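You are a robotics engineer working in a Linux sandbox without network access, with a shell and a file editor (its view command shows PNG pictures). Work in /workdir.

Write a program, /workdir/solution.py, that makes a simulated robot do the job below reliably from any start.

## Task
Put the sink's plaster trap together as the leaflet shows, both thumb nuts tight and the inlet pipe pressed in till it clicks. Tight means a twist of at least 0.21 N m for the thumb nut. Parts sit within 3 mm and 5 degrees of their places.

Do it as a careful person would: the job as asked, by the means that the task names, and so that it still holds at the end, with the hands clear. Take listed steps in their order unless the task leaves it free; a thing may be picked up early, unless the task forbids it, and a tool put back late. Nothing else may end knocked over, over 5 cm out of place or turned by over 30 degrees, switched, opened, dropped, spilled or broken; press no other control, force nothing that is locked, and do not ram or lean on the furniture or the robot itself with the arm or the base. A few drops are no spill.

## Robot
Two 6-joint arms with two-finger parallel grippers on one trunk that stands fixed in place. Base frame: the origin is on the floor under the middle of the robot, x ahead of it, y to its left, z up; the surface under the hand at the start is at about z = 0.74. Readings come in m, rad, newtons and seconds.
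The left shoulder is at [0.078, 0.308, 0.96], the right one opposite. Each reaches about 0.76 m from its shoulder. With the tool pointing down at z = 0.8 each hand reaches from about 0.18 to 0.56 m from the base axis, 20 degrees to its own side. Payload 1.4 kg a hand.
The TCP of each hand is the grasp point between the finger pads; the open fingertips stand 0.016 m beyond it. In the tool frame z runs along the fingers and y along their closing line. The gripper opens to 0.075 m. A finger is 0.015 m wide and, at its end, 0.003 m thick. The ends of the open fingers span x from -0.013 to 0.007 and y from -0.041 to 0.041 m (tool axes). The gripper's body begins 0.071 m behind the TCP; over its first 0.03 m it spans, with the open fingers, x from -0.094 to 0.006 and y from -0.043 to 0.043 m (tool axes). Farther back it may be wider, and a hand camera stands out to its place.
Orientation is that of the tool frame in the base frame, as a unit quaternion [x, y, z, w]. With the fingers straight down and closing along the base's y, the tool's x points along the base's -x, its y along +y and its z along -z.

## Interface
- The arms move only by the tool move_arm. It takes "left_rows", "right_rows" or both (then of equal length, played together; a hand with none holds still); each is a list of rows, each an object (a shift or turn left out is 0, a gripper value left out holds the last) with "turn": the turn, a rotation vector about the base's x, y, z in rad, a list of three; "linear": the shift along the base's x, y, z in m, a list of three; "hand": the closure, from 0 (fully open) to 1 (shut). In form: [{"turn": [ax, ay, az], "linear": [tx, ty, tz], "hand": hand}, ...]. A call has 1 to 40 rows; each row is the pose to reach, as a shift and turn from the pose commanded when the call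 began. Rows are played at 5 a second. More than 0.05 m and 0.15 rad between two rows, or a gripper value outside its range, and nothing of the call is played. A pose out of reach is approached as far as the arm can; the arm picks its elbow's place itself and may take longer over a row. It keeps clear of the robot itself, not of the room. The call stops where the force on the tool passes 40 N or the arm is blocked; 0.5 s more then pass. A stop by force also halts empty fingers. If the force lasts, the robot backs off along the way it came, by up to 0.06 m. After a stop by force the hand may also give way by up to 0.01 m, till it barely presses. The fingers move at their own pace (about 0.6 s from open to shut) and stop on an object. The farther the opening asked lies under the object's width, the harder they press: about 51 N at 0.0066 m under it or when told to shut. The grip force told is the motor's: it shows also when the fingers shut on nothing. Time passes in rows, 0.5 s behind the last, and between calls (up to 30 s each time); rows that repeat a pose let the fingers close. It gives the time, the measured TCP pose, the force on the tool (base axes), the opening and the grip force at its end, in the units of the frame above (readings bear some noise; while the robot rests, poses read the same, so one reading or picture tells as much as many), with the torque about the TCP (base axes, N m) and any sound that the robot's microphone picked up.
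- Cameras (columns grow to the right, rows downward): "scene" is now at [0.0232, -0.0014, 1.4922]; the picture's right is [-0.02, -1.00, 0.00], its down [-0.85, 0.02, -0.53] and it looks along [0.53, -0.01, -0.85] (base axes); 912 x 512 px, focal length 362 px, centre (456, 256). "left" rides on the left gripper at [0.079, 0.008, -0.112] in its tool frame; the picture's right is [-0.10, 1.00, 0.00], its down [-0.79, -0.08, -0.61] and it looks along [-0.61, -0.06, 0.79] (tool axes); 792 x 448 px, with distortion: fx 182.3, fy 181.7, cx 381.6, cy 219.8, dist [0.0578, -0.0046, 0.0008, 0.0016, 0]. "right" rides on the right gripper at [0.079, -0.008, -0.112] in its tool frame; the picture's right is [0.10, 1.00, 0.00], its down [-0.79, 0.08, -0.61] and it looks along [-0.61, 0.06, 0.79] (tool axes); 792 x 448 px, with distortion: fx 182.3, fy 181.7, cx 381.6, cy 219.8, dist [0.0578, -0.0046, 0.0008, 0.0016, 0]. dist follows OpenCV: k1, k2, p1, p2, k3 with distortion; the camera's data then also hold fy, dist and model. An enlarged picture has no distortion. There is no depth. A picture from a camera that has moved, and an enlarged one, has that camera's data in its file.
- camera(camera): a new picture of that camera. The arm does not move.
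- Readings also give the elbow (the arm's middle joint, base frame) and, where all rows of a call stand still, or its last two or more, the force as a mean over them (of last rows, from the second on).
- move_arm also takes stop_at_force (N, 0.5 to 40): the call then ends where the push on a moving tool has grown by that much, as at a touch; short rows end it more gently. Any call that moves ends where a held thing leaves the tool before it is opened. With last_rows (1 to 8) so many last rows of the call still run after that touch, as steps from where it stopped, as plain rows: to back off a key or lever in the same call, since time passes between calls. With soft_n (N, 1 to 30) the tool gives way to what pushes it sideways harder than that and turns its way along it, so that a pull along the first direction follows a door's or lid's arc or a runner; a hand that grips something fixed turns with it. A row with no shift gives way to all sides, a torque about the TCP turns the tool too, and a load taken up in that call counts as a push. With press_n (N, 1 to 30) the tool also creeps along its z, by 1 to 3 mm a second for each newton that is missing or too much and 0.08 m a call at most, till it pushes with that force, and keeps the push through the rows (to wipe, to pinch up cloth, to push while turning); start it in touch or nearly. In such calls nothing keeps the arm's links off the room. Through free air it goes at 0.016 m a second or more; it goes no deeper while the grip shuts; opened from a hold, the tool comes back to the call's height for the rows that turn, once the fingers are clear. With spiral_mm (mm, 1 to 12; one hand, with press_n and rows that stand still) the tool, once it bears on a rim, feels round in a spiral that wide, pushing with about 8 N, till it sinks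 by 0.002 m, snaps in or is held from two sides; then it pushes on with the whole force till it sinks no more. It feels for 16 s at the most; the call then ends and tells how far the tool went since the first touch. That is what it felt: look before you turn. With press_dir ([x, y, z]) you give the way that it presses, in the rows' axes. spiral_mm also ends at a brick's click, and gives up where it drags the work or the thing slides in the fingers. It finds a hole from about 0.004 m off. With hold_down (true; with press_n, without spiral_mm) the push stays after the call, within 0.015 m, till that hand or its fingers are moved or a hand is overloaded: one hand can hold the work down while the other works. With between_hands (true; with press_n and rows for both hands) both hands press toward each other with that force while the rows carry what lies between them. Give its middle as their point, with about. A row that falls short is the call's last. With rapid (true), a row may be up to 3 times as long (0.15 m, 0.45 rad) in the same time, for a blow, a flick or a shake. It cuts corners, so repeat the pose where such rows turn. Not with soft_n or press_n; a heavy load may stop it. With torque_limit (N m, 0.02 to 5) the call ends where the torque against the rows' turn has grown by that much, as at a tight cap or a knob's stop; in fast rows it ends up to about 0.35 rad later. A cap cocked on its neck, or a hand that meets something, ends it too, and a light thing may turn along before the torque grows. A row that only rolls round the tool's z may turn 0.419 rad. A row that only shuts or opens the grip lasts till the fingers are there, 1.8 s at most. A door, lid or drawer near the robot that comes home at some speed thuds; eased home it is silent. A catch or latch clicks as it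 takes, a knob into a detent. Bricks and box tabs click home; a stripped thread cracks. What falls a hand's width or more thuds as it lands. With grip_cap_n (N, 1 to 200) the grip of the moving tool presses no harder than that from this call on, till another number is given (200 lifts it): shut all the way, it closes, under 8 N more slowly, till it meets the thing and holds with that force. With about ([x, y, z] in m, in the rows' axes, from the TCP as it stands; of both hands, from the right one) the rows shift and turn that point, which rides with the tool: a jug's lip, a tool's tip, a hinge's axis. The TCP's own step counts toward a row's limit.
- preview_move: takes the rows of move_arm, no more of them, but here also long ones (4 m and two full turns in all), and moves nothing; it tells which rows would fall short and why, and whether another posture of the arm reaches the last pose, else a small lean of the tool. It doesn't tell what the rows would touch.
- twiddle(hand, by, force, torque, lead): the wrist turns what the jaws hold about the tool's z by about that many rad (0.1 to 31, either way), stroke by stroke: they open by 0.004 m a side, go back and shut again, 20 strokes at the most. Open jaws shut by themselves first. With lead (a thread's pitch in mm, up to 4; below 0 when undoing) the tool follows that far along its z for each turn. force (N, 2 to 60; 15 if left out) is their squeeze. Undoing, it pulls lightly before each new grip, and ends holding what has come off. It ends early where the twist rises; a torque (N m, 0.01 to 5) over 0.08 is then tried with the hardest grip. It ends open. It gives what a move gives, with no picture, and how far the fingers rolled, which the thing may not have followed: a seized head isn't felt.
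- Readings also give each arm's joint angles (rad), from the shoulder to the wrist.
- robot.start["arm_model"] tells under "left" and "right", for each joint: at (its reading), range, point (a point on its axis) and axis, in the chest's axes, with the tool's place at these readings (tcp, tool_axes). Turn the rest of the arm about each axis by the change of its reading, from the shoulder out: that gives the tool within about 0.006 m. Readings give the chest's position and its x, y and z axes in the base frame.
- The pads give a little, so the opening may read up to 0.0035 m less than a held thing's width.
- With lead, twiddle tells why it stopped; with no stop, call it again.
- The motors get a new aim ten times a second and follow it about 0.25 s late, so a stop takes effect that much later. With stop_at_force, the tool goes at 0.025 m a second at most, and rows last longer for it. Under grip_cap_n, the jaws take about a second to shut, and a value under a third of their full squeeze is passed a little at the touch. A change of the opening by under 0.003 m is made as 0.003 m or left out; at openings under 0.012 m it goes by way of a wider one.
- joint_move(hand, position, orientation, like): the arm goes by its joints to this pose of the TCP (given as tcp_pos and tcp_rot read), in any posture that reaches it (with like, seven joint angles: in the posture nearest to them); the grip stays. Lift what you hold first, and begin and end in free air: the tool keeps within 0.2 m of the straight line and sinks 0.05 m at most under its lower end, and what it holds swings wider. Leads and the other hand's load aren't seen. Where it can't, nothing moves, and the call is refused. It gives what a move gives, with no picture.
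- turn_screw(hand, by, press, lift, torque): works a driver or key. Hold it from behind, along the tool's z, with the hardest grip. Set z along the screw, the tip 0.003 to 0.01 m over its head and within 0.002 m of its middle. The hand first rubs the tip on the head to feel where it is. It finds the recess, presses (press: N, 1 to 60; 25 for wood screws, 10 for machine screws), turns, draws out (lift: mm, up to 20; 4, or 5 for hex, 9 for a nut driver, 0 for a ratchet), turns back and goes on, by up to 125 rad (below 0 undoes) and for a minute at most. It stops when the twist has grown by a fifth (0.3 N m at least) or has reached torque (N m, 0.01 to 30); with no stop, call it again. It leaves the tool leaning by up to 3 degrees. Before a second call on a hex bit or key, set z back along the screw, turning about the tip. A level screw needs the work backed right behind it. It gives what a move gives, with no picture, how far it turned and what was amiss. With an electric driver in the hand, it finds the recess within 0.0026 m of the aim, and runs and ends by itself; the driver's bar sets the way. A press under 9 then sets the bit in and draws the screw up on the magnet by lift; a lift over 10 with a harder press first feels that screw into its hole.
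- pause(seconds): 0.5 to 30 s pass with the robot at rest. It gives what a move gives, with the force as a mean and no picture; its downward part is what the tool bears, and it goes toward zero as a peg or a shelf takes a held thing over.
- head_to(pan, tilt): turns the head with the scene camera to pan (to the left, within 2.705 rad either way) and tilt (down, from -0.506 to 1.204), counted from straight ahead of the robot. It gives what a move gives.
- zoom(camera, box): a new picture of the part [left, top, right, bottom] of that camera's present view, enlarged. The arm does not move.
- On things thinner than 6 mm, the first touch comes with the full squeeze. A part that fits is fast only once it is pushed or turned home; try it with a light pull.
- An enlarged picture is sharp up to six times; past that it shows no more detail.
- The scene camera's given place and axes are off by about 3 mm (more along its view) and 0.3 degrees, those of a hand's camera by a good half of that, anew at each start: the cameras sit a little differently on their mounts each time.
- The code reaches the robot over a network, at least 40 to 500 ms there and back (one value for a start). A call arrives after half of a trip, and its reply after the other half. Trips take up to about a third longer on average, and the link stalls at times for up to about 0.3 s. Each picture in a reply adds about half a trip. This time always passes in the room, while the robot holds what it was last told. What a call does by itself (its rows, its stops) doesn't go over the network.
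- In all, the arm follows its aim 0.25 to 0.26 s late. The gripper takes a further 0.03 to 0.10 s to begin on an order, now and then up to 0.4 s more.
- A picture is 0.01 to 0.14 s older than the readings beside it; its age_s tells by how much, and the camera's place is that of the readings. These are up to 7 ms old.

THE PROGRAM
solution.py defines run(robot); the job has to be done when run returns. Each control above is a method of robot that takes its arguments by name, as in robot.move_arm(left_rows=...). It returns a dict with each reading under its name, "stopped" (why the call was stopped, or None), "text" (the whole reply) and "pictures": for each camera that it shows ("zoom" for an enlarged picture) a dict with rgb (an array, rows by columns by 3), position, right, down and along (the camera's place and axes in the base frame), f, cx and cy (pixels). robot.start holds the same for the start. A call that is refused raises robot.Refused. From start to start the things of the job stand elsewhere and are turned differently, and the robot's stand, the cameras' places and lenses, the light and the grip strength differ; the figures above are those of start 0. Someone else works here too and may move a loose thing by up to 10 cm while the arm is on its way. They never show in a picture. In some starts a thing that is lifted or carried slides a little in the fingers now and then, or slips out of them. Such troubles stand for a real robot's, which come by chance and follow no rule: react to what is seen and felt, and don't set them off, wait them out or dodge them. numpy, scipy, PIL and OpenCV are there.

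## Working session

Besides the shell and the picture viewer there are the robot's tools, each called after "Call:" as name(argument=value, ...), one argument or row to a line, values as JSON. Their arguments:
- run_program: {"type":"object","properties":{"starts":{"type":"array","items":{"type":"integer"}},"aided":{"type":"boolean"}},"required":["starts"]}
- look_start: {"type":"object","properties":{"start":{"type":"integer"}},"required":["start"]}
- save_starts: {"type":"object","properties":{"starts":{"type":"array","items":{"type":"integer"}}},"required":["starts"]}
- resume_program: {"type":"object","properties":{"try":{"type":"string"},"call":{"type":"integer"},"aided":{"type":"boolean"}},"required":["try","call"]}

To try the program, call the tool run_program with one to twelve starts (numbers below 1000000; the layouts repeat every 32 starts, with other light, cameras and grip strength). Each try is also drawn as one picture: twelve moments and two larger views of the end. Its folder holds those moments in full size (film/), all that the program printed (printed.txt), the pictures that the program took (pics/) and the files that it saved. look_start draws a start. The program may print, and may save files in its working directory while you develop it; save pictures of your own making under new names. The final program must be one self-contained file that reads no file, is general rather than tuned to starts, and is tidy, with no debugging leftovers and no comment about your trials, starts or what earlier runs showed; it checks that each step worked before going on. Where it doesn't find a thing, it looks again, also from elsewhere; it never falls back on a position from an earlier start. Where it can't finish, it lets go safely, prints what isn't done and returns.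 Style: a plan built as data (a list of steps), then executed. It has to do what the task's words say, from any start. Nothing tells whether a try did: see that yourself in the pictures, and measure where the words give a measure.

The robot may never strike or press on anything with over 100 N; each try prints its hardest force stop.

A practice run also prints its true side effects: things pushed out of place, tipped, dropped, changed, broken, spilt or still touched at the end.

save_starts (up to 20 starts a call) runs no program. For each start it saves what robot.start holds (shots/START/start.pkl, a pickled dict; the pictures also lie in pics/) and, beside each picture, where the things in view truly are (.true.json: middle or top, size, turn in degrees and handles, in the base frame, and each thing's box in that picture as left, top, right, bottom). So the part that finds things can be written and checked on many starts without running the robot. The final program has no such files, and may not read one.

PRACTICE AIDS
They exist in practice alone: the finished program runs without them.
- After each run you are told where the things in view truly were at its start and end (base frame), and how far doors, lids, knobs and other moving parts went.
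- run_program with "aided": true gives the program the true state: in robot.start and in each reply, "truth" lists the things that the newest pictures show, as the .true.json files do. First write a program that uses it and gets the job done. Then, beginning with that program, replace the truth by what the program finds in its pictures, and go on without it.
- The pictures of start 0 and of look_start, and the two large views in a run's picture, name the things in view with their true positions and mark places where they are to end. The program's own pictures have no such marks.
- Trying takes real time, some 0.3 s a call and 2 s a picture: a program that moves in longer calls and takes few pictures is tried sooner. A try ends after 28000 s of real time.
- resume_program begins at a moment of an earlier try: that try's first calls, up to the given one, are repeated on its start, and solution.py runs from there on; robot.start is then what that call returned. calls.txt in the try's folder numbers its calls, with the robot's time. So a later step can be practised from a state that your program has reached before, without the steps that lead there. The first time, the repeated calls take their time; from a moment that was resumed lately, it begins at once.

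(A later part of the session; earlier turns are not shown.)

```bash
cd /workdir; cat src/h_job.py
```

```text
# ---------------------------------------------------------------- skills

THREAD_START, PITCH, FLAT = 6 * MM, 1 * MM, 45
SNUG, TIGHT = 0.18, 0.37
TUGS = ((14, 4), (16, 10))
CLICKS = {"click", "snap"}
MOST_HOPS, MOST_TROUBLES = 16, 8


class Fitter:
    """Carries out steps: looks, plans one hop, makes it, and looks again."""

    def __init__(self, robot):
        self.world = World(robot)
        self.planner, self.tank = Planner(self.world), self.world.tank
        self.unsurveyed = list(self.world.arms.values())
        self.hops = self.troubles = 0

    # ---- moving and looking

    def begin(self):
        """Park the arms, and find the tank, the weirs and what stands fast round them."""
        world = self.world
        for arm in world.arms.values():
            arm.go([tucked(arm.joints()), PARK])
            arm.anchor()
        world.turn_head(0.0, 1.0)
        view = world.overview()
        for parts in ([self.tank], world.weirs):
            world.locate(view, parts)
            if not any(part.known() for part in parts):
                self.hunt(parts[0])
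        world.find_fixtures(world.wide_view())
        world.locate(view, [part for part in world.loose_parts if not part.known()])
        world.find_table(view)

    def travel(self, arm, goal, opening=None):
        arm.go(self.planner.path(arm, goal, opening or arm.opening), opening=opening)
        arm.anchor()

    def rise(self, arm, height):
        """Draw the hand up as far as it reaches, and in where the arm would get too stretched."""
        tools = np.array([shifted(arm.target(), Z * height * share) for share in eased(height / 0.015)])
        elbow, wrist = arm.links(arm.joints())[1:3, :3, 3]
        inward, spare = (elbow - wrist) * (1, 1, 0) / np.linalg.norm(elbow - wrist), arm.reach(tools)[1]
        tools = shifted(tools, np.clip(np.clip(spare[0], 4 * MM, 8 * MM) - spare, 0, 0.02)[:, None] * inward)
        q, spare, room = arm.reach(tools)
        within, arm.trim = np.cumprod((spare > 2 * MM) & (room > 0.02)).sum(), np.zeros(6)
        if within:
            arm.follow(q[:within], free=False)

    def hover(self, arm, point, distances, roll=0.0):
        """Bring the hand to where its camera looks at a point."""
        tools = np.array([pose(point) @ hold_at((0, 0, 0), heading, lean) @ pose(-Z * back)
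                          for heading, lean, back in product(range(0, 360, 15), range(0, 61, 10), distances)])
        cost = self.planner.terrain().grasp_cost(arm, shifted(tools, -Z * 0.04), 0.04, 0.04)
        q = arm.reach(tools)[0]
        cost += 10 * np.linalg.norm(tools[:, :3, 3] - point, axis=1) + 3 * np.abs(q[:, 5] - roll)
        if not np.isfinite(cost).any():
            raise Trouble(f"the {arm.side} hand finds no place to look from")
        self.travel(arm, q[cost.argmin()], 0.04)

    def survey(self, arm):
        """Two looks at the tank from well above it, which show how the arm's joints are set."""
        for roll in (-0.6, 0.6):
            self.hover(arm, self.tank.middle(), (0.14, 0.18, 0.22), roll)
            if not any(self.world.look(arm.side, [self.world.face(self.tank)], margin=0.04)):
                raise Trouble(f"the {arm.side} hand's camera does not show the tank")

    def hunt(self, part):
        """Look for a part from elsewhere: with the hands' cameras, at one patch of the table after another.
        Until the table is mapped, the hands stay high."""
        for arm, y in zip(self.world.arms.values(), (0.17, -0.2)):
            for x in (0.33, 0.5, 0.65):
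                if self.world.table:
                    self.hover(arm, np.array([x, y, TABLE]), (0.22, 0.26, 0.3))
                else:
                    arm.go([tucked([0.4])])
                patch = np.array([(x - 0.14, y - 0.22), (x + 0.14, y + 0.22)])
                view = self.world.picture(arm.side, np.array(list(product(*patch.T, [TABLE]))))
                self.world.find(self.world.search(view, patch), part)
                if part.known():
                    break
            self.travel(arm, PARK)
            if part.known():
                return
        raise Trouble(f"the {part.name} is nowhere to be seen")

    def sight(self, arm, needed, also=(), margin=0.012):
        """Measure parts with the hand's camera. Of the needed ones the first must show; it may hide the others."""
        for part, shows in zip(needed, self.world.look(arm.side, [*needed, *also], margin)):
            if shows is False or (shows is None and part is needed[0]):
                raise Trouble(f"the {part.name} is not where it was")

    def guides(self):
        """The parts that show where the seats are."""
        return list(dict.fromkeys([self.world.face(self.tank), self.tank]))

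    # ---- carrying

    def grips(self, arm, part, skew=0.0):
        """Whether the fingers have stopped at the part's width."""
        return -3.5 * MM < arm.opening + MM - self.planner.handlings[part.name].width < (3.5 + skew / 2) * MM

    def check_grip(self, arm):
        if not self.grips(arm, arm.held):
            part, arm.held = arm.held, None
            part.lose()
            raise Trouble(f"the {part.name} is not in the fingers")

    def take(self, hop):
        arm, part, how = hop.arm, hop.part, hop.grasp

        def grip_pose(height):
            return shifted(part.steadied() @ how.take, Z * height)

        self.travel(arm, arm.solve(grip_pose(APPROACH)), self.planner.handlings[part.name].width + how.play)
        part.loosen()
        self.sight(arm, [self.world.face(part)], margin=0.025)
        arm.settle(grip_pose(0.02), 4 * MM)
        self.sight(arm, [self.world.face(part)])
        arm.settle(grip_pose(0), 3 * MM)
        if gap(arm.pose(), grip_pose(0))[0] > 7 * MM:
            raise Trouble(f"the fingers do not get round the {part.name}")
        taken = inv(arm.pose()) @ part.steadied()
        arm.grip(0)
        if not self.grips(arm, part, how.skew):
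            raise Trouble(f"the fingers miss the {part.name}")
        arm.held = part
        part.put(arm.pose() @ shifted(inv(how.hold), (apply(taken @ how.take, PAD) - PAD) * (1, 0, 1)),
                 gripped(2 + how.skew / 15, 3 + how.skew / 4), arm, PAD)

    def work_loose(self, arm, origin):
        """A grip that is askew tips a weir towards the robot and wedges it in the rack. So push it back
        while pulling, and only briefly, for it creeps out of such a grip."""
        part, start = arm.held, arm.target()
        outward = origin[:3, 0] * np.sign(origin[:3, 0] @ start[:3, 2])

        def risen():
            return (arm.pose() - start)[2, 3]

        def tug(pull, push):
            tool = shifted(start, (Z - 0.15 * outward) * min(risen(), 0.09))
            arm.bear([tool] * 4, -pull * np.array([0, 1, 1, 1]), apply(tool, PAD), push * outward)

        for pull, push in TUGS:
            tug(pull, push)
            if risen() > 0.012:
                break
        tug(0, 0)
        if risen() < 0.008:
            self.release(arm, origin, loose(2, 2))
            raise Trouble(f"the {part.name} sticks")

    def lift(self, hop, origin, height):
        """Lift what the hand has taken. A weir that is gripped askew swings as it comes out."""
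        arm, part, top = hop.arm, hop.part, hop.arm.target()[2, 3] + height
        if hop.grasp.askew():
            self.work_loose(arm, origin)
        self.rise(arm, max(top - arm.target()[2, 3], 0))
        self.check_grip(arm)
        if hop.grasp.askew():
            part.loosen(gripped(3, 10, 0))
            self.world.look("scene", [part], 0.03)
        self.sight(arm, [part])

    def release(self, arm, T, deviations, parent=None):
        """Open the fingers and note that the part is left at T."""
        part, arm.held = arm.held, None
        arm.grip(self.planner.handlings[part.name].width + RELEASE_PLAY)
        part.put(T, deviations, parent)

    def set_down(self, arm, goal):
        part, lift = arm.held, self.planner.handlings[arm.held.name].lift

        def tool_at(height):
            return shifted(goal, Z * height) @ inv(part.relative())

        self.travel(arm, arm.solve(tool_at(lift)))
        self.check_grip(arm)
        self.world.look(arm.side, [part])
        arm.slide(tool_at(-2 * MM), 0.008, free=False)
        if arm.error()[2] < -9 * MM:
            raise Trouble(f"the {part.name} does not come down to the table")
        self.release(arm, goal, loose(3, 3))
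        self.rise(arm, lift)

    def drag(self, arm, goal):
        self.rise(arm, 3 * MM)
        arm.slide(shifted(goal, Z * 3 * MM) @ inv(self.tank.relative()), 0.01, free=False)
        arm.slide(goal @ inv(self.tank.relative()), free=False)
        self.release(arm, goal, loose(6, 4))
        self.rise(arm, 0.045)

    # ---- fitting

    def height(self, step):
        """How far the step's part is above its seat."""
        return (inv(self.tank.pose()) @ step.part.pose())[2, 3] - step.seat[2, 3]

    def tool_over(self, hop, height, turn=0.0):
        """The tool's pose with the held part at a height above its seat, turned clockwise by some degrees."""
        goal = shifted(hop.goal, Z * (height + hop.step.seat[2, 3] - hop.goal[2, 3]))
        return self.tank.pose() @ goal @ spin(Z, -turn * DEG) @ inv(hop.part.relative())

    def gauge(self, hop):
        """Measure the held part and its seat. The hand's camera sees a weir edge-on, so where that may have
        swung, the head's camera has the last word."""
        self.sight(hop.arm, [hop.part], self.guides())
        hop.part.loosen(gripped(3, 4, 0) * hop.grasp.askew())
        self.world.look("scene", [hop.part] + self.guides())

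    def rest_on_rim(self, arm, step):
        """Nothing stops a weir above the tank's rim, so one that seems to is lower in the fingers."""
        lower_by = np.clip(self.height(step) - step.mouth, 0, 0.012)
        step.part.put(shifted(step.part.pose(), -Z * lower_by), gripped(1, 1), arm, PAD)

    def enter(self, hop):
        """Bring the held part into the mouth of its seat; a nut is turned on by half a turn."""
        arm, part, step = hop.arm, hop.part, hop.step
        turn = -90 * (step.fasten == "screw")
        self.travel(arm, arm.solve(self.tool_over(hop, step.hover, turn)))
        self.check_grip(arm)
        self.sight(arm, [part, self.world.face(self.tank)])
        for attempt in range(4):
            arm.settle(self.tool_over(hop, step.mouth + 7 * MM, turn), 6 * MM)
            self.gauge(hop)
            heights = step.mouth + np.r_[np.linspace(6, -6, 12), np.linspace(-6, -14, 8)] * MM
            arm.shake([self.tool_over(hop, max(height, -4 * MM), turn) for height in heights], 0.6 + 0.2 * attempt)
            if turn:
                arm.bear([self.tool_over(hop, THREAD_START, turn * (1 - 2 * share)) for share in eased(15)],
                         3, part.middle())
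            elif step.inside < self.height(step) < step.mouth - 3 * MM:
                arm.shake([shifted(arm.target(), Z * np.clip(arm.error()[2], -0.01, 0))] * 4, 0.8)
            self.check_grip(arm)
            aside = abs((inv(self.tank.pose()) @ part.pose() - step.seat)[0, 3])
            if self.height(step) < step.inside and (aside < 6 * MM or step.fasten != "lower"):
                return
            if part in self.world.weirs:
                self.rest_on_rim(arm, step)
            self.rise(arm, 0.025)
            part.loosen(gripped(2.5, 3))
        raise Trouble(f"the {part.name} does not go in")

    def lower(self, hop):
        arm, step, drop = hop.arm, hop.step, hop.goal[2, 3] - hop.step.seat[2, 3]
        arm.slide(self.tool_over(hop, drop - 2 * MM), 0.008, free=False)
        stuck = self.height(step) > drop + 6 * MM
        self.release(arm, self.tank.pose() @ shifted(hop.goal, Z * (stuck * self.height(step) - drop)),
                     spread((0.7, 0.7, 1.5 + 4 * stuck), 0.7), self.tank)
        self.rise(arm, max(step.hover - drop - 0.03, 0.035))

    def stroke(self, arm, nut, stops, force, limit):
        """Roll the open fingers back round a nut, grip it and turn it on from stop to stop (degrees) till the
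        twist passes a limit, bearing down so that the tank stays put. Returns the last twist and stop."""
        def tool(roll):
            top = apply(nut.pose(), Z * NUT_HEIGHT * MM)
            out = top - arm.links(PARK)[0, :3, 3]
            return hold_at(top / MM, np.arctan2(out[1], out[0]) / DEG - roll, 0)

        def rolls(start, end, pace):
            return [tool(start + (end - start) * share) for share in eased(abs(end - start) / pace)]

        arm.bear(rolls(arm.roll(), stops[0], 15), 0, nut.middle())
        self.tank.put(self.tank.pose(), loose(1.5, 4), pivot=nut.middle())
        self.world.belief.doubt(nut.name, spread((0, 0, 0.7), 0))
        self.sight(arm, [self.world.lid], [nut])
        arm.slide(tool(stops[0]), free=False)
        arm.grip(0)
        if not self.grips(arm, nut):
            raise Trouble(f"the fingers miss the {nut.name}")
        point = between(nut.pose(), self.tank.pose(), 0.25)[:3, 3]
        arm.bear([tool(stops[0])] * 4, np.linspace(0.25, 1, 4) * force, point)
        for start, stop in zip(stops, stops[1:]):
            twist = arm.roll_torque(arm.bear(rolls(start, stop, 12), force, point))
            if twist > limit:
                break
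        nut.local[2, 3] = max(nut.local[2, 3] - (stop - stops[0]) / 360 * PITCH, (RIM + LID_THICKNESS) * MM)
        arm.bear([arm.pose()] * 3, np.linspace(0.6, 0, 3) * force, point)
        arm.grip(0.044)
        return twist, stop

    def screw(self, hop):
        """Run a nut down in long strokes, then take it by its flats till two short ones in a row are hard."""
        arm, nut, step = hop.arm, hop.part, hop.step
        self.release(arm, self.tank.pose() @ shifted(hop.goal, Z * self.height(step)),
                     spread((0.3, 0.3, 1), 0.3), self.tank)
        twist, stop, tight = 0.0, 0, 0
        for _ in range(30):
            if twist < SNUG:
                pace, force = (30, 10) if self.height(step) < 3.5 * MM else (60, 4)
                twist, stop = self.stroke(arm, nut, np.arange(-90, 91, pace), force, SNUG)
            else:
                twist, stop = self.stroke(arm, nut, stop % FLAT + np.arange(-FLAT, 1, 7.5), 24, TIGHT)
                tight = tight + 1 if twist > TIGHT else 0
            if tight == 2:
                step.done = True
                return self.rise(arm, 0.03)
        raise Trouble(f"the {nut.name} does not get tight")

    def press(self, hop):
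        """Push harder and harder till the part is heard to click."""
        arm, part, step = hop.arm, hop.part, hop.step
        for force in (5, 12, 18, 22, 26, 30, 34):
            arm.bear([self.tool_over(hop, self.height(step) - MM)] * 4, force, part.middle())
            step.done = bool(CLICKS & set(self.world.sounds))
            if step.done:
                break
        arm.bear([arm.pose()] * 3, np.linspace(0.6, 0, 3) * force, part.middle())
        self.release(arm, self.tank.pose() @ hop.goal, spread((1, 1, 3), 2), self.tank)
        self.rise(arm, 0.035)
        if not step.done:
            raise Trouble(f"the {part.name} does not click")

    # ---- one step

    def make(self, hop):
        arm, part, step = hop.arm, hop.part, hop.step
        entered = step and step.entered()
        if arm.held is not part:
            origin = part.steadied()
            height = step.hover if step and part.parent else self.planner.handlings[part.name].lift
            self.take(hop)
            if part is self.tank:
                return self.drag(arm, hop.goal)
            if not entered:
                self.lift(hop, origin, height)
        if not step:
            return self.set_down(arm, hop.goal)
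        self.world.sounds.clear()
        if entered:
            hop.goal = hop.goal @ spin(Z, yaw_of(inv(self.tank.pose() @ hop.goal) @ part.pose()))
        else:
            self.enter(hop)
        getattr(self, step.fasten)(hop)

    def inspect(self, step):
        """See in a close picture how high a part is over its seat, or that it is not there at all."""
        world, part = self.world, step.part
        view = world.picture("scene", surface(self.tank, coarse=True), 0.03)
        for guide in self.guides():
            if guide is not part:
                world.measure(view, guide)
        felt = self.height(step)
        seat = self.tank.pose() @ step.seat @ spin(Z, yaw_of(inv(step.seat) @ part.relative()))

        def support_at(height):
            part.put(shifted(seat, Z * height), spread((0.7, 0.7, 1.2), 0.7), self.tank)
            fit = world.fit(view, part)
            return fit.support if fit and fit.shown > 0.1 else SEEN

        heights = np.r_[felt, np.arange(0, step.mouth + 6 * MM, 3 * MM)]
        if support_at(max(heights, key=lambda height: support_at(height) + 0.15 * (height == felt))) < GONE:
            return part.lose()
        step.done = step.fasten == "lower" and self.height(step) < 3.5 * MM

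    def let_go(self, arm, keep):
        """After a hop has failed: leave the tank, or a part in its seat, where it is; lift any other part
        clear and, unless it is among those to keep, put it down."""
        part, step = arm.held, self.planner.failures[-1].step
        if part is self.tank:
            self.release(arm, part.pose(), loose(6, 4))
        elif step and gap(part.pose(), self.tank.pose() @ step.seat)[0] < step.inside:
            self.release(arm, part.pose(), spread(3, 4), self.tank)
        else:
            self.rise(arm, np.clip(TABLE + 0.16 - part.middle()[2], 0, 0.1))
            if part not in keep:
                self.set_down(arm, self.planner.resting_place(arm))

    def withdraw(self, keep=()):
        """Park the arms."""
        for arm in self.world.arms.values():
            if arm.held:
                with suppress(Trouble):
                    self.check_grip(arm)
            if arm.held:
                self.let_go(arm, keep)
            if arm.held:
                with suppress(Trouble):
                    self.travel(arm, PARK)
            elif np.abs(arm.joints() - PARK).max() > 0.1:
                arm.grip(min(arm.opening + 0.012, FULL_OPENING))
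                self.rise(arm, 0.05)
                self.travel(arm, PARK)

    def review(self, steps):
        """Look at the table and the tank, and strike off the steps that are done."""
        self.world.take_stock()
        if not self.tank.known():
            self.hunt(self.tank)
        for step in list(steps):
            if step.part.parent is self.tank and not step.done:
                self.inspect(step)
            if step.done:
                print(f"Done: {step.name}.")
                steps.remove(step)
                self.hops = self.troubles = 0

    def advance(self, steps):
        """Make the next hop towards the steps that are due; the later ones have a say in where things are put."""
        while self.unsurveyed:
            self.survey(self.unsurveyed[0])
            self.travel(self.unsurveyed.pop(0), PARK)
        self.planner.easiest_first(steps)
        part = steps[0].part
        if not part.known() or (part.parent is None and self.troubles == MOST_TROUBLES // 2):
            self.hunt(part)
        hop = self.planner.next_hop(steps)
        self.planner.failures.append(hop)
        self.make(hop)
        self.planner.failures.pop()
        self.travel(hop.arm, PARK)

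    def carry_out(self, steps):
        """Work till the list of steps is empty, or till one of them has taken too many tries."""
        while steps:
            if self.hops == MOST_HOPS or self.troubles == MOST_TROUBLES:
                raise Trouble("too many tries")
            self.hops += 1
            try:
                self.withdraw(keep=self.world.parts if self.troubles % 2 else self.world.weirs)
                self.review(steps)
                if steps:
                    self.advance(steps)
            except Trouble as trouble:
                print(f"Trying again: {trouble}.")
                self.troubles += 1


def run(robot):
    fitter = Fitter(robot)
    steps = assembly(fitter.world)
    try:
        fitter.begin()
        fitter.carry_out(steps)
    except (Trouble, robot.Refused) as trouble:
        print(f"Stopping: {trouble}.")
        with suppress(Trouble, robot.Refused):
            fitter.withdraw()
    print("Not done: " + "; ".join(step.name for step in steps) if steps else "The trap is put together.")
```

```bash
cd /workdir; cat src/g_plan.py
```

```text
# ---------------------------------------------------------------- ways to hold the parts

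PAD = np.array([-2, 0, 8]) * MM
RELEASE_PLAY, APPROACH = 9 * MM, 45 * MM


def hold_at(point, heading, lean):
    """The tool with its pads at a point (mm): pointing down, leaned towards x, then turned about z."""
    return pose(np.array(point) * MM) @ spin(Z, heading * DEG) @ spin(Y, np.pi - lean * DEG) @ pose(-PAD)


@dataclass
class Grasp:
    """Tool poses in the part's frame: where the fingers shut, and where they then hold it. They come
    with so much play, and askew by so many degrees."""
    take: np.ndarray
    hold: np.ndarray
    play: float
    skew: float
    cost: float

    def askew(self):
        return self.skew > 5


def grasp(point, heading, lean, cost=0.0, skew=0):
    hold = hold_at(point, heading, lean)
    return Grasp(hold @ pose(PAD) @ spin(X, skew * DEG) @ pose(-PAD), hold, 0.04 if abs(skew) > 10 else 0.022,
                 abs(skew), cost + min((lean / 50) ** 2, 1) + (skew / 15) ** 2)


@dataclass
class Handling:
    """The grasps of a part, its width in them, its lift off the table and the poses it is set down in."""
    grasps: list
    width: float
    lift: float
    stands: list = field(default_factory=list)

    def each(self, name):
        return np.array([getattr(grasp, name) for grasp in self.grasps])


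def weir_handling(colour):
    """By the middle of the top edge, or, from afar, by a corner and askew."""
    top = WEIR_HEIGHTS[colour]
    return Handling([grasp((0, 0, top - 9), 90, lean) for lean in range(-40, 41, 10)]
                    + [grasp((0, -40, top - depth), 90, lean, 5 - depth / 3, skew) for depth, lean, skew
                       in product((6, 9), (40, 48, 54, 59, 63, 66), range(-42, 43, 3))], 5 * MM, 0.1)


def handlings():
    upright = [np.eye(4)]
    nut = Handling([grasp((0, 0, 11.5), 0, lean) for lean in (-30, -15, 0, 15, 25, 32, 38, 44, 50)],
                   28 * MM, 0.045, upright)
    return {
        **{colour + " weir": weir_handling(colour) for colour in SLOTS},
        "tank": Handling([grasp((0, y, 79), heading, lean) for y, heading, lean
                          in product((-68, 68), (90, 270), range(-50, 51, 10))], 29 * MM, 0.045),
        "lid": Handling([grasp((x, 0, 17 + abs(lean) / 17), heading, lean, (x / 40) ** 2) for x, heading, lean
                         in product((-12, 2, 18, 33), (0, 180), (-51, -45, -38, -30, -15, 0, 15, 30, 38, 45, 51))],
                        14.5 * MM, 0.05, turned(np.eye(4), 30)),
        "basket": Handling([grasp((0, 0, 68), 0, lean) for lean in range(-150, 151, 10)], 48 * MM, 0.07,
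                           upright * 4 + turned(lying(basket_shape(), 87 * DEG), 30)),
        "first nut": nut,
        "second nut": nut,
        "pipe": Handling([grasp((0, 0, 52), 0, lean) for lean in range(-150, 151, 10)], 42 * MM, 0.06,
                         upright * 4 + turned(lying(pipe_shape(), 83 * DEG), 30)),
    }


# ---------------------------------------------------------------- obstacles and reach

def shortage(value, least, ample):
    """A cost that grows from 0 to 1 as a value falls from ample to least, and is infinite below."""
    share = np.maximum(ample - value, 0) / (ample - least)
    return np.where(share > 1, np.inf, share ** 2)


def reach_cost(arm, tools, rise):
    """How hard it is for the arm to be at the tool poses and that far above them."""
    costs = []
    for height in (0, rise):
        _, spare, room = arm.reach(shifted(tools, Z * height))
        costs.append(2 * shortage(spare, 3 * MM, 0.035) + 2 * shortage(room, 0.08, 0.35))
    radius = np.linalg.norm(tools[..., :2, 3] - arm.links(PARK)[0, :2, 3], axis=-1)
    return np.maximum(*costs) + 0.3 * radius


def surface(part, T=None, coarse=False):
    """Points on a part where it is, or at the given poses."""
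    step = 2.5 * part.shape.step if coarse else 0.6 * part.shape.step
    return apply(part.pose() if T is None else T, part.shape.cloud(step))


class Terrain:
    """The heights of the things on the table, each widened by a few margins."""

    CELL, CORNER, CELLS = 2 * MM, np.array([-0.1, -0.8]), np.array([560, 800])
    MARGINS = np.array([2, 6, 12, 24]) * MM

    def __init__(self, *clouds):
        points = np.vstack(clouds)
        heights = np.zeros(self.CELLS, np.float32)
        np.maximum.at(heights.ravel(), self.index(points), points[:, 2])
        discs = [cv2.getStructuringElement(cv2.MORPH_ELLIPSE, (size, size))
                 for size in 2 * np.rint(self.MARGINS / self.CELL).astype(int) + 1]
        self.levels = [cv2.dilate(heights, disc).ravel() + np.float32(0.7 * margin)
                       for disc, margin in zip(discs, self.MARGINS)]

    def index(self, points):
        row, column = (np.clip((points[..., k] - self.CORNER[k]) / self.CELL, 0, self.CELLS[k] - 1).astype(np.int32)
                       for k in (0, 1))
        return row * self.CELLS[1] + column

    def cost(self, poses, points, prices, above_table=-1.0):
        """For a cloud at each of the poses, the price of the widest margin that it keeps (or of none)."""
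        kept = []
        for batch in np.array_split(poses.astype(np.float32), len(poses) // 500 + 1):
            p = np.swapaxes(batch[:, :3, :3] @ points.T.astype(np.float32) + batch[:, :3, 3:], 1, 2)
            cells, z = self.index(p), p[..., 2]
            kept.append(sum((z > level[cells]).all(1) for level in self.levels) * (z.min(1) > TABLE + above_table))
        return np.array(prices, float)[np.concatenate(kept)]

    def hand_cost(self, tools, opening):
        opening = round(opening / MM)
        cost = self.cost(tools, finger_points(opening), (np.inf, 1.5, 0.3, 0, 0), 0.5 * MM)
        free = np.isfinite(cost)
        lowest = apply(tools[free], palm_points(opening))[..., 2].min(1, initial=np.inf)
        cost[free] += (self.cost(tools[free], palm_points(opening), (np.inf, np.inf, 2.5, 0.6, 0))
                       + 2 * shortage(lowest - TABLE, 0, 0.018))
        return cost

    def arm_cost(self, arm, q, opening):
        *frames, tools = arm.links(q)
        cost = self.hand_cost(tools, opening)
        for shape, poses in zip(LINK_SHAPES[1:], frames[1:]):
            free = np.isfinite(cost)
            cost[free] += self.cost(poses[free], shape.cloud(0.036), (np.inf, np.inf, np.inf, 1, 0))
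        return cost

    def grasp_cost(self, arm, tools, opening, rise):
        """The cost of reach and of tight spots for an array of tool poses."""
        cost = reach_cost(arm, tools, rise)
        free = np.isfinite(cost)
        cost[free] += self.arm_cost(arm, arm.reach(tools[free])[0], opening)
        return cost


# ---------------------------------------------------------------- routes

HOP_COST, DRAG_COST = 3.0, 3.0
SAG = 25 * MM


@dataclass(eq=False)
class Step:
    """A part, its seat in the tank's frame and the skill that fastens it. Steps with one number may go in
    any order. Heights count from the seat: the part comes down from hover, meets its guides at mouth
    and is well in them at inside. It may be let go at any of the drops."""
    number: int
    name: str
    part: Part
    seat: np.ndarray
    hover: float
    mouth: float
    inside: float
    fasten: str = "lower"
    most_lean: float = 50 * DEG
    drops: tuple = (0.0,)
    done: bool = False

    def entered(self):
        return isinstance(self.part.parent, Part) and (self.part.relative() - self.seat)[2, 3] < self.inside


@dataclass
class Hop:
    """One carry. Its goal is on the table or, with a step, in the tank's frame."""
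    arm: Arm
    part: Part
    grasp: Grasp
    goal: np.ndarray
    step: Step = None


def variants(part, poses):
    """The poses with each of the turns that make no difference to the part."""
    count = part.shape.symmetry
    return poses[..., None, :, :] @ spin(Z, np.arange(count) * 2 * np.pi / count)


class Planner:
    """Chooses arms, grasps, resting places and paths."""

    def __init__(self, world):
        self.world, self.arms, self.tank = world, list(world.arms.values()), world.tank
        self.handlings = handlings()
        self.failures = []

    def terrain(self, but=()):
        held = [arm.held for arm in self.arms]
        return Terrain(self.world.clutter + Z * 0.04, *map(surface, self.world.known([*but, *held])))

    def table(self, terrain, part, poses, taking, rise):
        """Costs by arm, pose, grasp and variant of taking the part at, or bringing it to, the poses."""
        handling = self.handlings[part.name]
        tools = variants(part, poses)[:, None] @ handling.each("take" if taking else "hold")[:, None]
        plays = handling.each("play") if taking else np.full(len(handling.grasps), RELEASE_PLAY)
        costs = np.empty((2, *tools.shape[:3]))
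        for play in set(plays):
            costs[:, :, plays == play] = [terrain.grasp_cost(arm, tools[:, plays == play], handling.width + play, rise)
                                          for arm in self.arms]
        return costs + taking * handling.each("cost")[:, None]

    def take_costs(self, part, without=()):
        """By arm, grasp and variant, for the part where it is. A full hand can only keep what it has."""
        handling = self.handlings[part.name]
        costs = self.table(self.terrain(without), part, part.steadied()[None], True, APPROACH)[:, 0]
        for hop in self.failures:
            if hop.part is part:
                unlike = np.array([np.hypot(gap(grasp.hold, hop.grasp.hold)[1] / DEG, grasp.skew - hop.grasp.skew)
                                   for grasp in handling.grasps])
                costs[self.arms.index(hop.arm)] += 0.3 + np.exp(-(unlike[:, None] / 12) ** 2)
        costs[[bool(arm.held) or part.parent in self.arms for arm in self.arms]] = np.inf
        if part.parent in self.arms:
            unlike = np.abs(handling.each("hold") @ part.relative() - np.eye(4)).sum((1, 2))
            costs[self.arms.index(part.parent), unlike.argmin()] = 0
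        return costs

    def easiest_first(self, steps):
        """Sort the steps that are due by how well their parts can be taken."""
        due = [step for step in steps if step.number == steps[0].number]
        steps[:len(due)] = sorted(due, key=lambda step: self.take_costs(step.part).min() if step.part.known() else np.inf)

    def movable(self, steps):
        return [step for step in steps if step.part.known() and step.part.parent is None
                and self.handlings[step.part.name].stands and np.isfinite(self.take_costs(step.part)).any()]

    def seat_costs(self, step, places, mind_others):
        """By arm, place of the tank, grasp and variant; also the poses of the variants in the tank's frame.
        What stands round the tank may be left out of account."""
        handling, tank = self.handlings[step.part.name], self.tank.pose()
        opening = handling.width + RELEASE_PLAY
        drops = np.repeat(step.drops, step.part.shape.symmetry)
        seats = shifted(np.tile(variants(step.part, step.seat), (len(step.drops), 1, 1)), drops[:, None] * Z)
        holds, which = np.unique(handling.each("hold").round(9), axis=0, return_inverse=True)
        tools = seats @ holds[:, None]
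        inside = [part for part in self.world.known([step.part]) if part.root() is self.tank]
        base = Terrain(*map(surface, inside)).hand_cost((tank @ tools).reshape(-1, 4, 4), opening).reshape(tools.shape[:2])
        base += drops / 0.02
        base[tilt_of(tools @ spin(Y, np.pi)) > step.most_lean + DEG] = np.inf
        free = np.isfinite(base)
        rise = (step.hover - np.broadcast_to(drops, base.shape)[free])[:, None]
        rolls = (-90, 0, 90) if step.fasten == "screw" else (0,)
        costs = np.full((2, len(places), *base.shape), np.inf)
        placed, others = places[:, None] @ tools[free], mind_others and self.terrain([step.part, *inside])
        for arm, cost in zip(self.arms, costs):
            reach = np.max([reach_cost(arm, placed @ spin(Z, roll * DEG), rise) for roll in rolls], 0)
            if others:
                within = np.isfinite(reach)
                reach[within] += others.arm_cost(arm, arm.reach(placed[within])[0], opening) / 2
            cost[:, free] = base[free] + reach
        return costs[:, :, which.ravel()], seats

    def spots(self, terrain, part):
        """Poses in which the part can be set down clear of everything, and their costs."""
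        stands = self.handlings[part.name].stands or turned(np.eye(4), 30, 180)
        grid = product(np.arange(0.21, 0.62, 0.025), np.arange(-0.315, 0.32, 0.035), stands)
        poses = np.array([shifted(T, (x, y, TABLE)) for x, y, T in grid]).reshape(-1, 4, 4)
        cloud = surface(part, np.eye(4), coarse=True)
        cost = terrain.cost(poses, cloud, (np.inf, np.inf, np.inf, 1, 0))
        cost[~self.world.on_top(apply(poses, np.clip(cloud, -0.07, 0.07) * (1, 0.7, 1)), 0.012).all(1)] = np.inf
        for hop in self.failures:
            if not hop.step:
                cost += 3 * (np.linalg.norm((poses - hop.goal)[:, :3, 3], axis=1) < 0.07)
        free = np.random.default_rng(0).permutation(np.flatnonzero(np.isfinite(cost)))[:500]
        return poses[free], cost[free]

    def resting_place(self, arm):
        """The easiest pose in which the arm can put down what it holds."""
        part, terrain, handling = arm.held, self.terrain(), self.handlings[arm.held.name]
        spots, costs = self.spots(terrain, part)
        goals = variants(part, spots).reshape(-1, 4, 4)
        costs = np.repeat(costs, part.shape.symmetry) + terrain.grasp_cost(
            arm, goals @ inv(part.relative()), handling.width + RELEASE_PLAY, handling.lift)
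        if not np.isfinite(costs).any():
            raise Trouble(f"there is no room to put the {part.name} down")
        return goals[costs.argmin()]

    def route(self, step, place=None, swept=None):
        """The first hop of the cheapest chain of carries that seats the part. With a place for the tank
        and the points that it sweeps on its way there, the part waits clear of those."""
        part, handling = step.part, self.handlings[step.part.name]
        terrain, take = self.terrain(but=[part]), self.take_costs(part)
        seat, seats = self.seat_costs(step, (self.tank.pose() if place is None else place)[None], place is None)
        seat = seat[:, 0]
        chains = [] if swept is not None else [(seat, seats, step)]
        if handling.stands and not step.entered() and (not chains or (take.min(2) + seat.min(2)).min() > HOP_COST):
            spots, spot_costs = self.spots(terrain, part)
            give = self.table(terrain, part, spots, False, handling.lift) + spot_costs[:, None, None]
            again = give.min(3) + handling.each("cost") + HOP_COST
            to_go = seat.min(2)
            extra = 0 if swept is None else Terrain(swept).cost(
                spots, surface(part, np.eye(4), coarse=True), (np.inf, np.inf, np.inf, 3, 0))
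            for _ in range(2 * bool(len(spots))):
                resting = (again + to_go[:, None]).min((0, 2)) + extra
                onward = (give + resting[:, None, None]).swapaxes(1, 2).reshape(*to_go.shape, -1)
                chains.append((onward, variants(part, spots).reshape(-1, 4, 4), None))
                to_go, extra = onward.min(2), 0
        totals = np.array([take.min(2) + costs.min(2) for costs, _, _ in chains])
        if not np.isfinite(totals).any():
            raise Trouble(f"there is no way to bring the {part.name} to its place")
        chain, a, g = np.unravel_index(totals.argmin(), totals.shape)
        (costs, goals, seating), chosen = chains[chain], handling.grasps[g]
        chosen = replace(chosen, take=variants(part, np.eye(4))[take[a, g].argmin()] @ chosen.take)
        return Hop(self.arms[a], part, chosen, goals[costs[a, g].argmin()], seating)

    def step_costs(self, step, places, mind_others=True):
        """What a step would cost with the tank at each of the places."""
        take = self.take_costs(step.part).min(2) if step.part.known() else np.inf
        if not np.isfinite(take).any():
            take = np.full((2, 1), HOP_COST)
        if self.handlings[step.part.name].stands:
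            take = np.minimum(take, take.min() + HOP_COST + self.handlings[step.part.name].each("cost"))
        return (self.seat_costs(step, places, mind_others)[0].min(3) + take[:, None]).min((0, 2))

    def drag(self, steps, clear_of=None):
        """A hop that brings the tank to where the steps are easiest, or one that clears its way there;
        None if it is best left where it is. It may have to end clear of some points."""
        world, here = self.world, self.tank.pose()
        if clear_of is None and self.step_costs(steps[0], here[None])[0] < HOP_COST:
            return None
        grid = product(np.arange(0.28, 0.58, 0.025), np.arange(-0.24, 0.25, 0.03), np.arange(-60, 61, 15) * DEG)
        places = np.array([here] + [on_table(x, y, yaw_of(here) + turn) for x, y, turn in grid])
        cloud = surface(self.tank, np.eye(4), coarse=True)
        places = places[world.on_top(apply(places, cloud[cloud[:, 2] < MM]), 0.012).all(1)
                        | (np.arange(len(places)) == 0)]
        ways = np.array([[between(here, T, share) for share in (0.2, 0.4, 0.6, 0.8, 1)] for T in places])
        movable = self.movable(steps)
        fixed = self.terrain([step.part for step in movable] + [part for part in world.parts if part.root() is self.tank])
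        cost = fixed.cost(ways.reshape(-1, 4, 4), cloud, (np.inf, np.inf, 3, 1, 0)).reshape(-1, 5).max(1)
        cost[0] = 0
        places, ways, cost = (a[np.isfinite(cost)] for a in (places, ways, cost))
        pull = self.table(fixed, self.tank, places, False, 0.045)[..., 0] + self.take_costs(self.tank)[:, None, :, 0]
        blocked = np.array([Terrain(surface(step.part)).cost(ways.reshape(-1, 4, 4), cloud, (1, 1, 1, 0, 0))
                            .reshape(-1, 5).max(1) for step in movable]).reshape(-1, len(places))
        cost += DRAG_COST + pull.min((0, 2)) + HOP_COST * blocked.sum(0)
        cost[0] = 0
        if clear_of is not None:
            cost += Terrain(clear_of).cost(places, cloud, (np.inf, np.inf, np.inf, 1, 0))
        free = np.isfinite(cost)
        cost[free] += self.step_costs(steps[0], places[free])
        free = np.isfinite(cost)
        for step in steps[1:]:
            later = np.minimum(self.step_costs(step, places[free], False), 100)
            cost[free] += np.minimum(later, later.min(initial=100) + 2 * DRAG_COST)
        while best := cost.argmin():
            if not blocked[:, best].any():
                a, g = np.unravel_index(pull[:, best].argmin(), pull[:, best].shape)
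                return Hop(self.arms[a], self.tank, self.handlings["tank"].grasps[g], places[best])
            swept = np.vstack([surface(self.tank, between(here, places[best], share)) for share in np.linspace(0, 1, 9)])
            with suppress(Trouble):
                return self.route(movable[blocked[:, best].argmax()], places[best], swept)
            cost[blocked.any(0) & (np.linalg.norm((places - places[best])[:, :3, 3], axis=1) < 0.045)] = np.inf
        return None

    def make_room(self, steps):
        """A hop that takes away what keeps the hands from the first step's part; None if nothing does."""
        part = steps[0].part
        now = self.take_costs(part)
        if now.min() < HOP_COST or part.parent:
            return None
        movable = self.movable(steps[1:])
        without = [step.part for step in movable]
        costs = self.take_costs(part, without)
        if tank_in_way := not np.isfinite(costs).any():
            costs = self.take_costs(part, without + [other for other in self.world.parts if other.root() is self.tank])
        a, g, variant = np.unravel_index(costs.argmin(), costs.shape)
        if not costs.min() + HOP_COST < now[a].min():
            return None
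        tool = variants(part, part.steadied())[variant] @ self.handlings[part.name].grasps[g].take
        hand = apply(tool, hand_shape(70, True).cloud(5 * MM))
        hand = hand[hand[:, 2] < TABLE + 0.12]
        if tank_in_way:
            return self.drag(steps, hand)
        nearest = min(movable, key=lambda step: distance.cdist(surface(step.part, coarse=True), hand).min())
        return self.route(nearest, self.tank.pose(), hand)

    def next_hop(self, steps):
        return self.make_room(steps) or self.drag(steps) or self.route(steps[0])

    def path(self, arm, goal, opening):
        """Joint angles to pass through to get to the goal with a wide berth."""
        terrain, start = self.terrain(), arm.joints()

        def detours(q):
            above, spare, room = arm.reach(np.array([shifted(arm.links(q)[3], Z * up) for up in (0.05, 0.12)]))
            raised = list(above[(spare > 3 * MM) & (room > 0.03)])
            return [[]] + [[via] for via in raised] + [
                before + [tucked(q)] for before in [[]] + [[via] for via in raised]]

        def leg_cost(a, b):
            length = gap(forward(arm.side, a), forward(arm.side, b))[0] + 0.15 * np.abs(b - a).max()
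            q = np.linspace(a, b, int(length / 0.012) + 2)
            tools, width = arm.links(q)[3], round(opening / MM)
            clouds = [finger_points(width)] + ([surface(arm.held, arm.held.relative(), True)] if arm.held else [])
            tight = terrain.arm_cost(arm, q, opening) + sum(
                terrain.cost(tools, cloud, (np.inf, 8, 3, 0.5, 0), 0.01) for cloud in clouds)
            tight += terrain.cost(shifted(tools, -Z * SAG), clouds[-1], (4, 3, 2, 0.5, 0))
            return length * (1 + 4 * np.minimum(tight, 1000).mean()) + 0.05, np.isfinite(tight[1:]).all()

        best, legs = (np.inf, None), {}
        for out, back in product(detours(start), detours(goal)):
            points = [start, *out, *back[::-1], goal]
                key = a.tobytes() + b.tobytes()
                legs[key] = legs.get(key) or leg_cost(a, b)
            costs, free = zip(*(legs[a.tobytes() + b.tobytes()] for a, b in zip(points, points[1:])))
            if all(free) and sum(costs) < best[0]:
                best = sum(costs), points[1:]
        if best[1] is None:
            raise Trouble(f"the {arm.side} arm finds no free way")
        return best[1]


def assembly(world):
    """The plan: the steps of the leaflet, in its order."""
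    def at(x=0, y=0, z=0):
        return pose(np.array([x, y, z]) * MM)

    lid_top = RIM + LID_THICKNESS
    return [
        *(Step(1, f"slide the {weir.name} into its slots", weir, at(x=slot, z=FLOOR), 0.105, 0.08, 0.07,
               most_lean=70 * DEG, drops=(0, 0.015, 0.03, 0.045)) for weir, slot in zip(world.weirs, SLOTS.values())),
        Step(2, "stand the basket in its ring", world.basket, at(x=INLET_X, z=FLOOR), 0.105, 0.0094, 0.003),
        Step(3, "put the lid on", world.lid, at(z=RIM), 0.045, 0.02, 0.01, most_lean=52 * DEG),
        *(Step(4, f"tighten the {nut.name}", nut, at(y=y, z=lid_top), 0.045, 0.016, 0.009, "screw", 0)
          for nut, y in zip(world.nuts, (-STUD_Y, STUD_Y))),
        Step(5, "press the inlet pipe in", world.pipe, at(x=INLET_X, z=lid_top + 1), 0.045, 0.015, 0.006,
             "press", 20 * DEG),
    ]
```

```bash
cd /workdir; cat src/f_world.py
```

```text
# ---------------------------------------------------------------- the room

WORK_AREA = ((0.17, -0.45), (0.85, 0.45))
MIDDLE = on_table(0.45, 0)
GONE, SEEN, FOUND = 0.15, 0.25, 0.33


def turned(rest, step, upto=360):
    return [spin(Z, angle * DEG) @ rest for angle in np.arange(0, upto, step)]


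def lying(shape, tilt):
    """The pose of a shape that lies over the table's origin, with its z tilted that far towards x."""
    T = spin(Y, tilt)
    T = shifted(T, -apply(T, shape.middle) * (1, 1, 0))
    return shifted(T, -Z * apply(T, shape.cloud(MM * 2))[:, 2].min())


def loose(shift, turn, tilt=0):
    """Deviations of a thing on the table that may be off by so many mm and degrees."""
    return spread((shift, shift, 0.2 + tilt), (0.1 + tilt, 0.1 + tilt, turn))


def gripped(shift, turn, give=1.0):
    """Deviations of a thing between the pads, which leave it free in their plane and give a little."""
    return spread((shift, 0.5 * give, shift), (give, turn, give))


class World:
    """The robot, and all that its cameras have told about itself and the things before it.

    Places are those that the scene camera sees, once it has been levelled on the table.
    """

    def __init__(self, robot):
        self.robot, self.belief = robot, Belief()
        self.belief.forget("scene camera", spread((0, 0, 6), (0.35, 0.35, 0)))
        self.arms = {side: Arm(self, side) for side in SIDES}
        self.lenses = {name: {**picture, "rgb": None, "size": np.array(picture["rgb"].shape[1::-1])}
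                       for name, picture in robot.start["pictures"].items()}
        self.mounts = {name: View(name, picture).reported for name, picture in robot.start["pictures"].items()}
        for side, arm in self.arms.items():
            self.mounts[side] = inv(arm.reported) @ self.mounts[side]
        self.parts, self.sounds = [], []
        self.table, self.clutter = None, np.zeros((0, 3))

        upright = np.eye(4)
        self.tank = self.add("tank", tank_shape(), turned(upright, 5))
        self.lid = self.add("lid", lid_shape(), turned(upright, 5))
        self.weirs = [self.add(colour + " weir", weir_shape(colour), turned(pose(Z * RACK_FLOOR * MM), 6, 180), 2.5 * DEG)
                      for colour in SLOTS]
        self.basket = self.add("basket", basket_shape(), [upright] + turned(lying(basket_shape(), 87 * DEG), 12))
        self.nuts = [self.add(name, nut_shape(), [upright]) for name in ("first nut", "second nut")]
        self.pipe = self.add("pipe", pipe_shape(), [upright, lying(pipe_shape(), np.pi)]
                             + turned(lying(pipe_shape(), 83 * DEG), 12))
        self.loose_parts = list(self.parts)
        self.rack = self.add("rack", rack_shape(), [])
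        self.leaflet = self.add("leaflet", leaflet_shape(), [])

    def add(self, name, shape, rests, sway=0.0):
        self.parts.append(Part(self.belief, name, shape, np.array(rests), sway))
        return self.parts[-1]

    def known(self, but=()):
        return [part for part in self.parts if part.known() and part not in but]

    def call(self, name, **arguments):
        reply = getattr(self.robot, name)(**arguments)
        self.sounds += re.findall("[a-z]+", str(reply.get("heard") or ""))
        if "t" in reply:
            for arm in self.arms.values():
                arm.read(reply)
        return reply

    # ---- pictures

    def camera_pose(self, camera, reported):
        error = twist(self.belief[camera + " camera"])
        if camera in self.arms:
            arm = self.arms[camera]
            return arm.pose() @ inv(arm.reported) @ reported @ error
        return MIDDLE @ error @ inv(MIDDLE) @ reported

    def turn_head(self, pan, tilt):
        self.call("head_to", pan=pan, tilt=tilt)
        self.mounts["scene"] = self.wide_view().reported

    def wide_view(self):
        return View("scene", self.call("camera", camera="scene")["pictures"]["scene"])

    def picture(self, camera, points, margin=0.012):
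        """An enlarged picture of the points and a margin round them, taken at rest."""
        lens, mount = self.lenses[camera], self.mounts[camera]
        expected = self.arms[camera].reported @ mount if camera in self.arms else mount
        p = apply(inv(self.camera_pose(camera, expected)), points)
        rays = np.clip(p[:, :2] / np.maximum(p[:, 2:], 0.03), -2, 2)
        rays *= 1 + lens.get("dist", [0])[0] * (rays ** 2).sum(1, keepdims=True)
        pixels = np.clip(rays * lens["f"] + (lens["cx"], lens["cy"]), 0, lens["size"])
        extent = np.ptp(pixels, axis=0) + 2 * margin * lens["f"] / max(p[:, 2].mean(), 0.05)
        half = lens["size"] / 2 * np.clip((extent / lens["size"]).max(), 1 / 6, 0.8)
        middle = np.clip((pixels.min(0) + pixels.max(0)) / 2, half, lens["size"] - half)
        box = np.r_[middle - half, middle + half].round(1).tolist()
        view = View(camera, self.call("zoom", camera=camera, box=box)["pictures"]["zoom"])
        if gap(view.reported, expected)[0] > 3.5 * MM:
            self.call("pause", seconds=3)
            view = View(camera, self.call("zoom", camera=camera, box=box)["pictures"]["zoom"])
        return view

    def hider(self, view, but=()):
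        """A test of which points, given in the camera's frame, lie behind known things or the arms."""
        solids = [(part.shape, part.pose()) for part in self.known(but)]
        for side, arm in self.arms.items():
            *frames, tool = arm.links(arm.joints())
            solids.append((hand_shape(round(arm.opening / MM), side != view.camera), tool))
            solids += [] if side == view.camera else zip(LINK_SHAPES, frames)
        camera = self.camera_pose(view.camera, view.reported)
        solids = [(shape, inv(T) @ camera) for shape, T in solids]
        return lambda points: np.any([shape.hides(apply(T, points), T[:3, 3]) for shape, T in solids], 0)

    def prediction(self, view, part):
        """The part's pose before the camera as a function of the belief, and the blocks it depends on."""
        names = [view.camera + " camera"] + part.blocks()
        names += self.arms[view.camera].blocks() if view.camera in self.arms else []
        return lambda: inv(self.camera_pose(view.camera, view.reported)) @ part.pose(), list(dict.fromkeys(names))

    def fit(self, view, part):
        predict, names = self.prediction(view, part)
        covariance = 1.5 * self.belief.uncertainty(predict, names) + np.diag(spread(0.3, 0.15) ** 2)
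        hidden = self.hider(view, [part])
        fit = fit_edges(view, part.shape, predict(), covariance, hidden)
        if fit and part in self.weirs and part.parent is None and other_weir(view, part.shape, fit.C, hidden):
            fit.support = 0.0
        return fit

    def excuses(self, part):
        """Ways in which a part may have moved unseen: what has moved and how far, the support below which
        that is tried, and by how much it has to better it."""
        root = part.root()
        if part.parent in self.arms.values():
            return [(part, gripped(4, 6), 0.5, 0.06), (part, gripped(10, 15), FOUND, 0.15)]
        if root in self.loose_parts and part in (root, self.face(root)):
            return [(root, loose(5, 4), 0.5, 0.06), (root, loose(12, 10), FOUND, 0.21), (root, loose(8, 6, 7), 0.4, 0.21)]
        return []

    def best_fit(self, view, part):
        """Fit a part where it is thought to be and, if that is not borne out well, with more freedom."""
        fit, before = self.fit(view, part), self.belief.covariance
        if fit is None or fit.shown < (0.06 if fit.support > 0.45 else 0.2):
            return None
        kept = before
        for moved, deviations, enough, gain in self.excuses(part):
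            if fit.support < enough:
                self.belief.covariance = before.copy()
                moved.loosen(deviations)
                wider = self.fit(view, part)
                if wider and wider.shown > 0.2 and wider.support > max(SEEN, fit.support) + gain:
                    fit, kept = wider, self.belief.covariance
        self.belief.covariance = kept
        return fit

    def measure(self, view, part):
        """Learn from the part's edges in a picture. True if it shows, False if not, None if its place is hidden."""
        fit = self.best_fit(view, part)
        if fit and fit.support > SEEN:
            self.belief.learn(*self.prediction(view, part), fit)
        return fit and bool(fit.support > SEEN)

    def look(self, camera, parts, margin=0.012):
        """Measure parts in one picture of them; tells of each whether it shows."""
        view = self.picture(camera, np.vstack([apply(part.pose(), part.shape.cloud(0.02)) for part in parts]), margin)
        return [self.measure(view, part) for part in parts]

    # ---- finding things

    def overview(self):
        (near, right), (far, left) = WORK_AREA
        return self.picture("scene", np.array(list(product((near, far), (right, left), (TABLE,)))))

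    def explained(self, view, part, T):
        """Whether known things stand where the part would be at T, or would hide it."""
        marks = apply(inv(self.camera_pose(view.camera, view.reported)) @ T, np.vstack(list(part.shape.marks.values())))
        foot = apply(T, part.shape.middle) * (1, 1, 0) + Z * (TABLE + MM)
        others = [(other.shape, inv(other.pose())) for other in self.known([self.rack] * (part in self.weirs))]
        return self.hider(view)(marks).mean() > 0.85 or any(
            shape.hides(apply(back, [foot]), apply(back, foot + Z))[0] for shape, back in others)

    def face(self, part):
        """What shows of a part: of the closed tank, that is the lid."""
        return self.lid if self.lid.parent is part else part

    def adopt(self, view, part, T, fit):
        """Take a part to be where a fit has shown it."""
        up = (self.camera_pose(view.camera, view.reported) @ fit.C)[2, :3]
        part.put(T, loose(30, 20, 15 * (np.linalg.norm(up - T[2, :3]) > 3 * (DEG + part.sway))))
        self.belief.learn(*self.prediction(view, self.face(part)), fit)

    def find(self, search, part):
        """Try the likeliest poses in close pictures and keep the best, if any bears out."""
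        part.lose()
        face, best = self.face(part), None
        offset = np.eye(4) if face is part else face.relative()
        candidates = [(score, T) for score, T in search.candidates(face.shape, part.rests @ offset, 40)
                      if not self.explained(search.view, face, T)][:8]
        for score, T in candidates:
            if best and (score < 0.7 * candidates[0][0] or (best[2].support > 0.48 and part.shape.symmetry > 1)):
                break
            part.put(T @ inv(offset), loose(search.cell / MM, 4))
            view = self.picture(search.view.camera, apply(T, face.shape.cloud(0.02)), 0.02)
            fit = self.best_fit(view, face)
            if fit and fit.shown > 0.25 and fit.support > (best[2].support if best else FOUND):
                best = view, part.pose(), fit
        part.lose()
        if best:
            self.adopt(best[0], part, *best[1:])

    def search(self, view, region=WORK_AREA, cell=3 * MM):
        return Search(view, self.camera_pose(view.camera, view.reported), region, cell)

    def find_fixtures(self, wide_view):
        """The rack is where the weirs stand in it, and the leaflet stands behind the tank."""
        weirs = [weir for weir in self.weirs if weir.known()]
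        T = on_table(*np.mean([weir.middle() for weir in weirs], 0)[:2], yaw_of(weirs[0].pose()))
        self.rack.put(T, loose(3, 1))
        view = self.picture("scene", apply(T, self.rack.shape.cloud(0.02)), 0.05)
        fit = self.fit(view, self.rack)
        if fit and fit.support > SEEN:
            self.adopt(view, self.rack, T, fit)
        behind = apply(self.tank.pose(), Y * 0.16)[:2]
        self.leaflet.rests = np.array([spin(Z, yaw_of(self.tank.pose()) + turn * DEG) @ spin(X, -LEAFLET_LEAN)
                                       for turn in range(-27, 28, 3)])
        self.find(self.search(wide_view, (behind - 0.135, behind + 0.135), 6 * MM), self.leaflet)

    def stays(self, view, part):
        """Whether a part is about where it was. If the wide picture leaves a doubt, a close one measures it."""
        fit, middle = self.fit(view, part), part.shape.middle
        if fit and fit.support > 0.45:
            if np.linalg.norm(apply(fit.C - self.prediction(view, part)[0](), middle)) < 2 * MM:
                return True
        return self.look(view.camera, [part], 0.03) != [False]

    def locate(self, view, parts):
        """Check loose parts in a picture, and search it for those that are not where they were."""
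        missing = [part for part in parts if not (part.known() and self.stays(view, self.face(part)))]
        for part in missing:
            part.lose()
        search = missing and self.search(view)
        for part in missing:
            self.find(search, part)

    def find_table(self, view):
        """The table top: a rectangle square to the rack, grown from round the parts till it meets an edge."""
        frame = on_table(0, 0, yaw_of(self.rack.pose()))
        feet = apply(inv(frame), np.vstack([apply(part.pose(), part.shape.cloud(0.02)) for part in self.known()]))
        feet = feet[feet[:, 2] < 0.02, :2]
        bounds = np.array([feet.min(0), feet.max(0)])
        image, C = view.balanced(), inv(self.camera_pose(view.camera, view.reported)) @ frame
        grown = bounds.copy()
        for end, axis in product((0, 1), repeat=2):
            out = bounds[end, axis] + np.arange(-0.014, 0.3, 0.002) * (2 * end - 1)
            points = np.zeros((len(out), 120, 3))
            points[..., axis], points[..., 1 - axis] = out[:, None], np.linspace(*bounds[:, 1 - axis], 120)
            pixels = view.pixels(C, points).astype(np.float32)
            colours = cv2.remap(image, pixels, None, cv2.INTER_LINEAR, borderMode=cv2.BORDER_REPLICATE)
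            step = np.percentile(np.abs(colours[3:] - colours[:-3]).max(2), 40, axis=1)
            unseen = view.shows(pixels[3:]).mean(1) < 0.5
            grown[end, axis] = out[np.append((step > 0.03) | unseen, True).argmax()]
        self.table = frame, grown

    def on_top(self, points, margin=0.0):
        frame, (low, high) = self.table
        p = apply(inv(frame), points)[..., :2]
        return ((p > low + margin) & (p < high - margin)).all(-1)

    def find_clutter(self, view):
        """Spots of the table on which the picture shows something that is not a known part."""
        grid = np.stack(np.meshgrid(*(np.arange(low, high, 4 * MM) for low, high in zip(*WORK_AREA)),
                                    TABLE, indexing="ij"), -1)[:, :, 0]
        image = view.balanced()
        odd = (np.ptp(image, axis=2) > 0.2) | (image.max(2) < 0.2) | (view.slopes()[0] > 0.93)
        C = inv(self.camera_pose(view.camera, view.reported))
        odd = cv2.remap(cv2.blur(odd.astype(np.float32), (4, 4)), view.pixels(C, grid).astype(np.float32),
                        None, cv2.INTER_LINEAR) > 0.5
        odd &= self.on_top(grid, 0.012)
        near = ndimage.binary_dilation(odd, iterations=3)
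        known = np.zeros_like(odd)
        known[near] = self.hider(view)(apply(C, grid[near]))
        self.clutter = grid[ndimage.binary_opening(odd & ~ndimage.binary_dilation(known, iterations=3), np.ones((2, 2)))]

    def take_stock(self):
        """With the arms out of the way, bring the places of all loose things up to date."""
        view = self.overview()
        self.locate(view, [part for part in self.loose_parts if part.parent is None])
        self.find_clutter(view)
```

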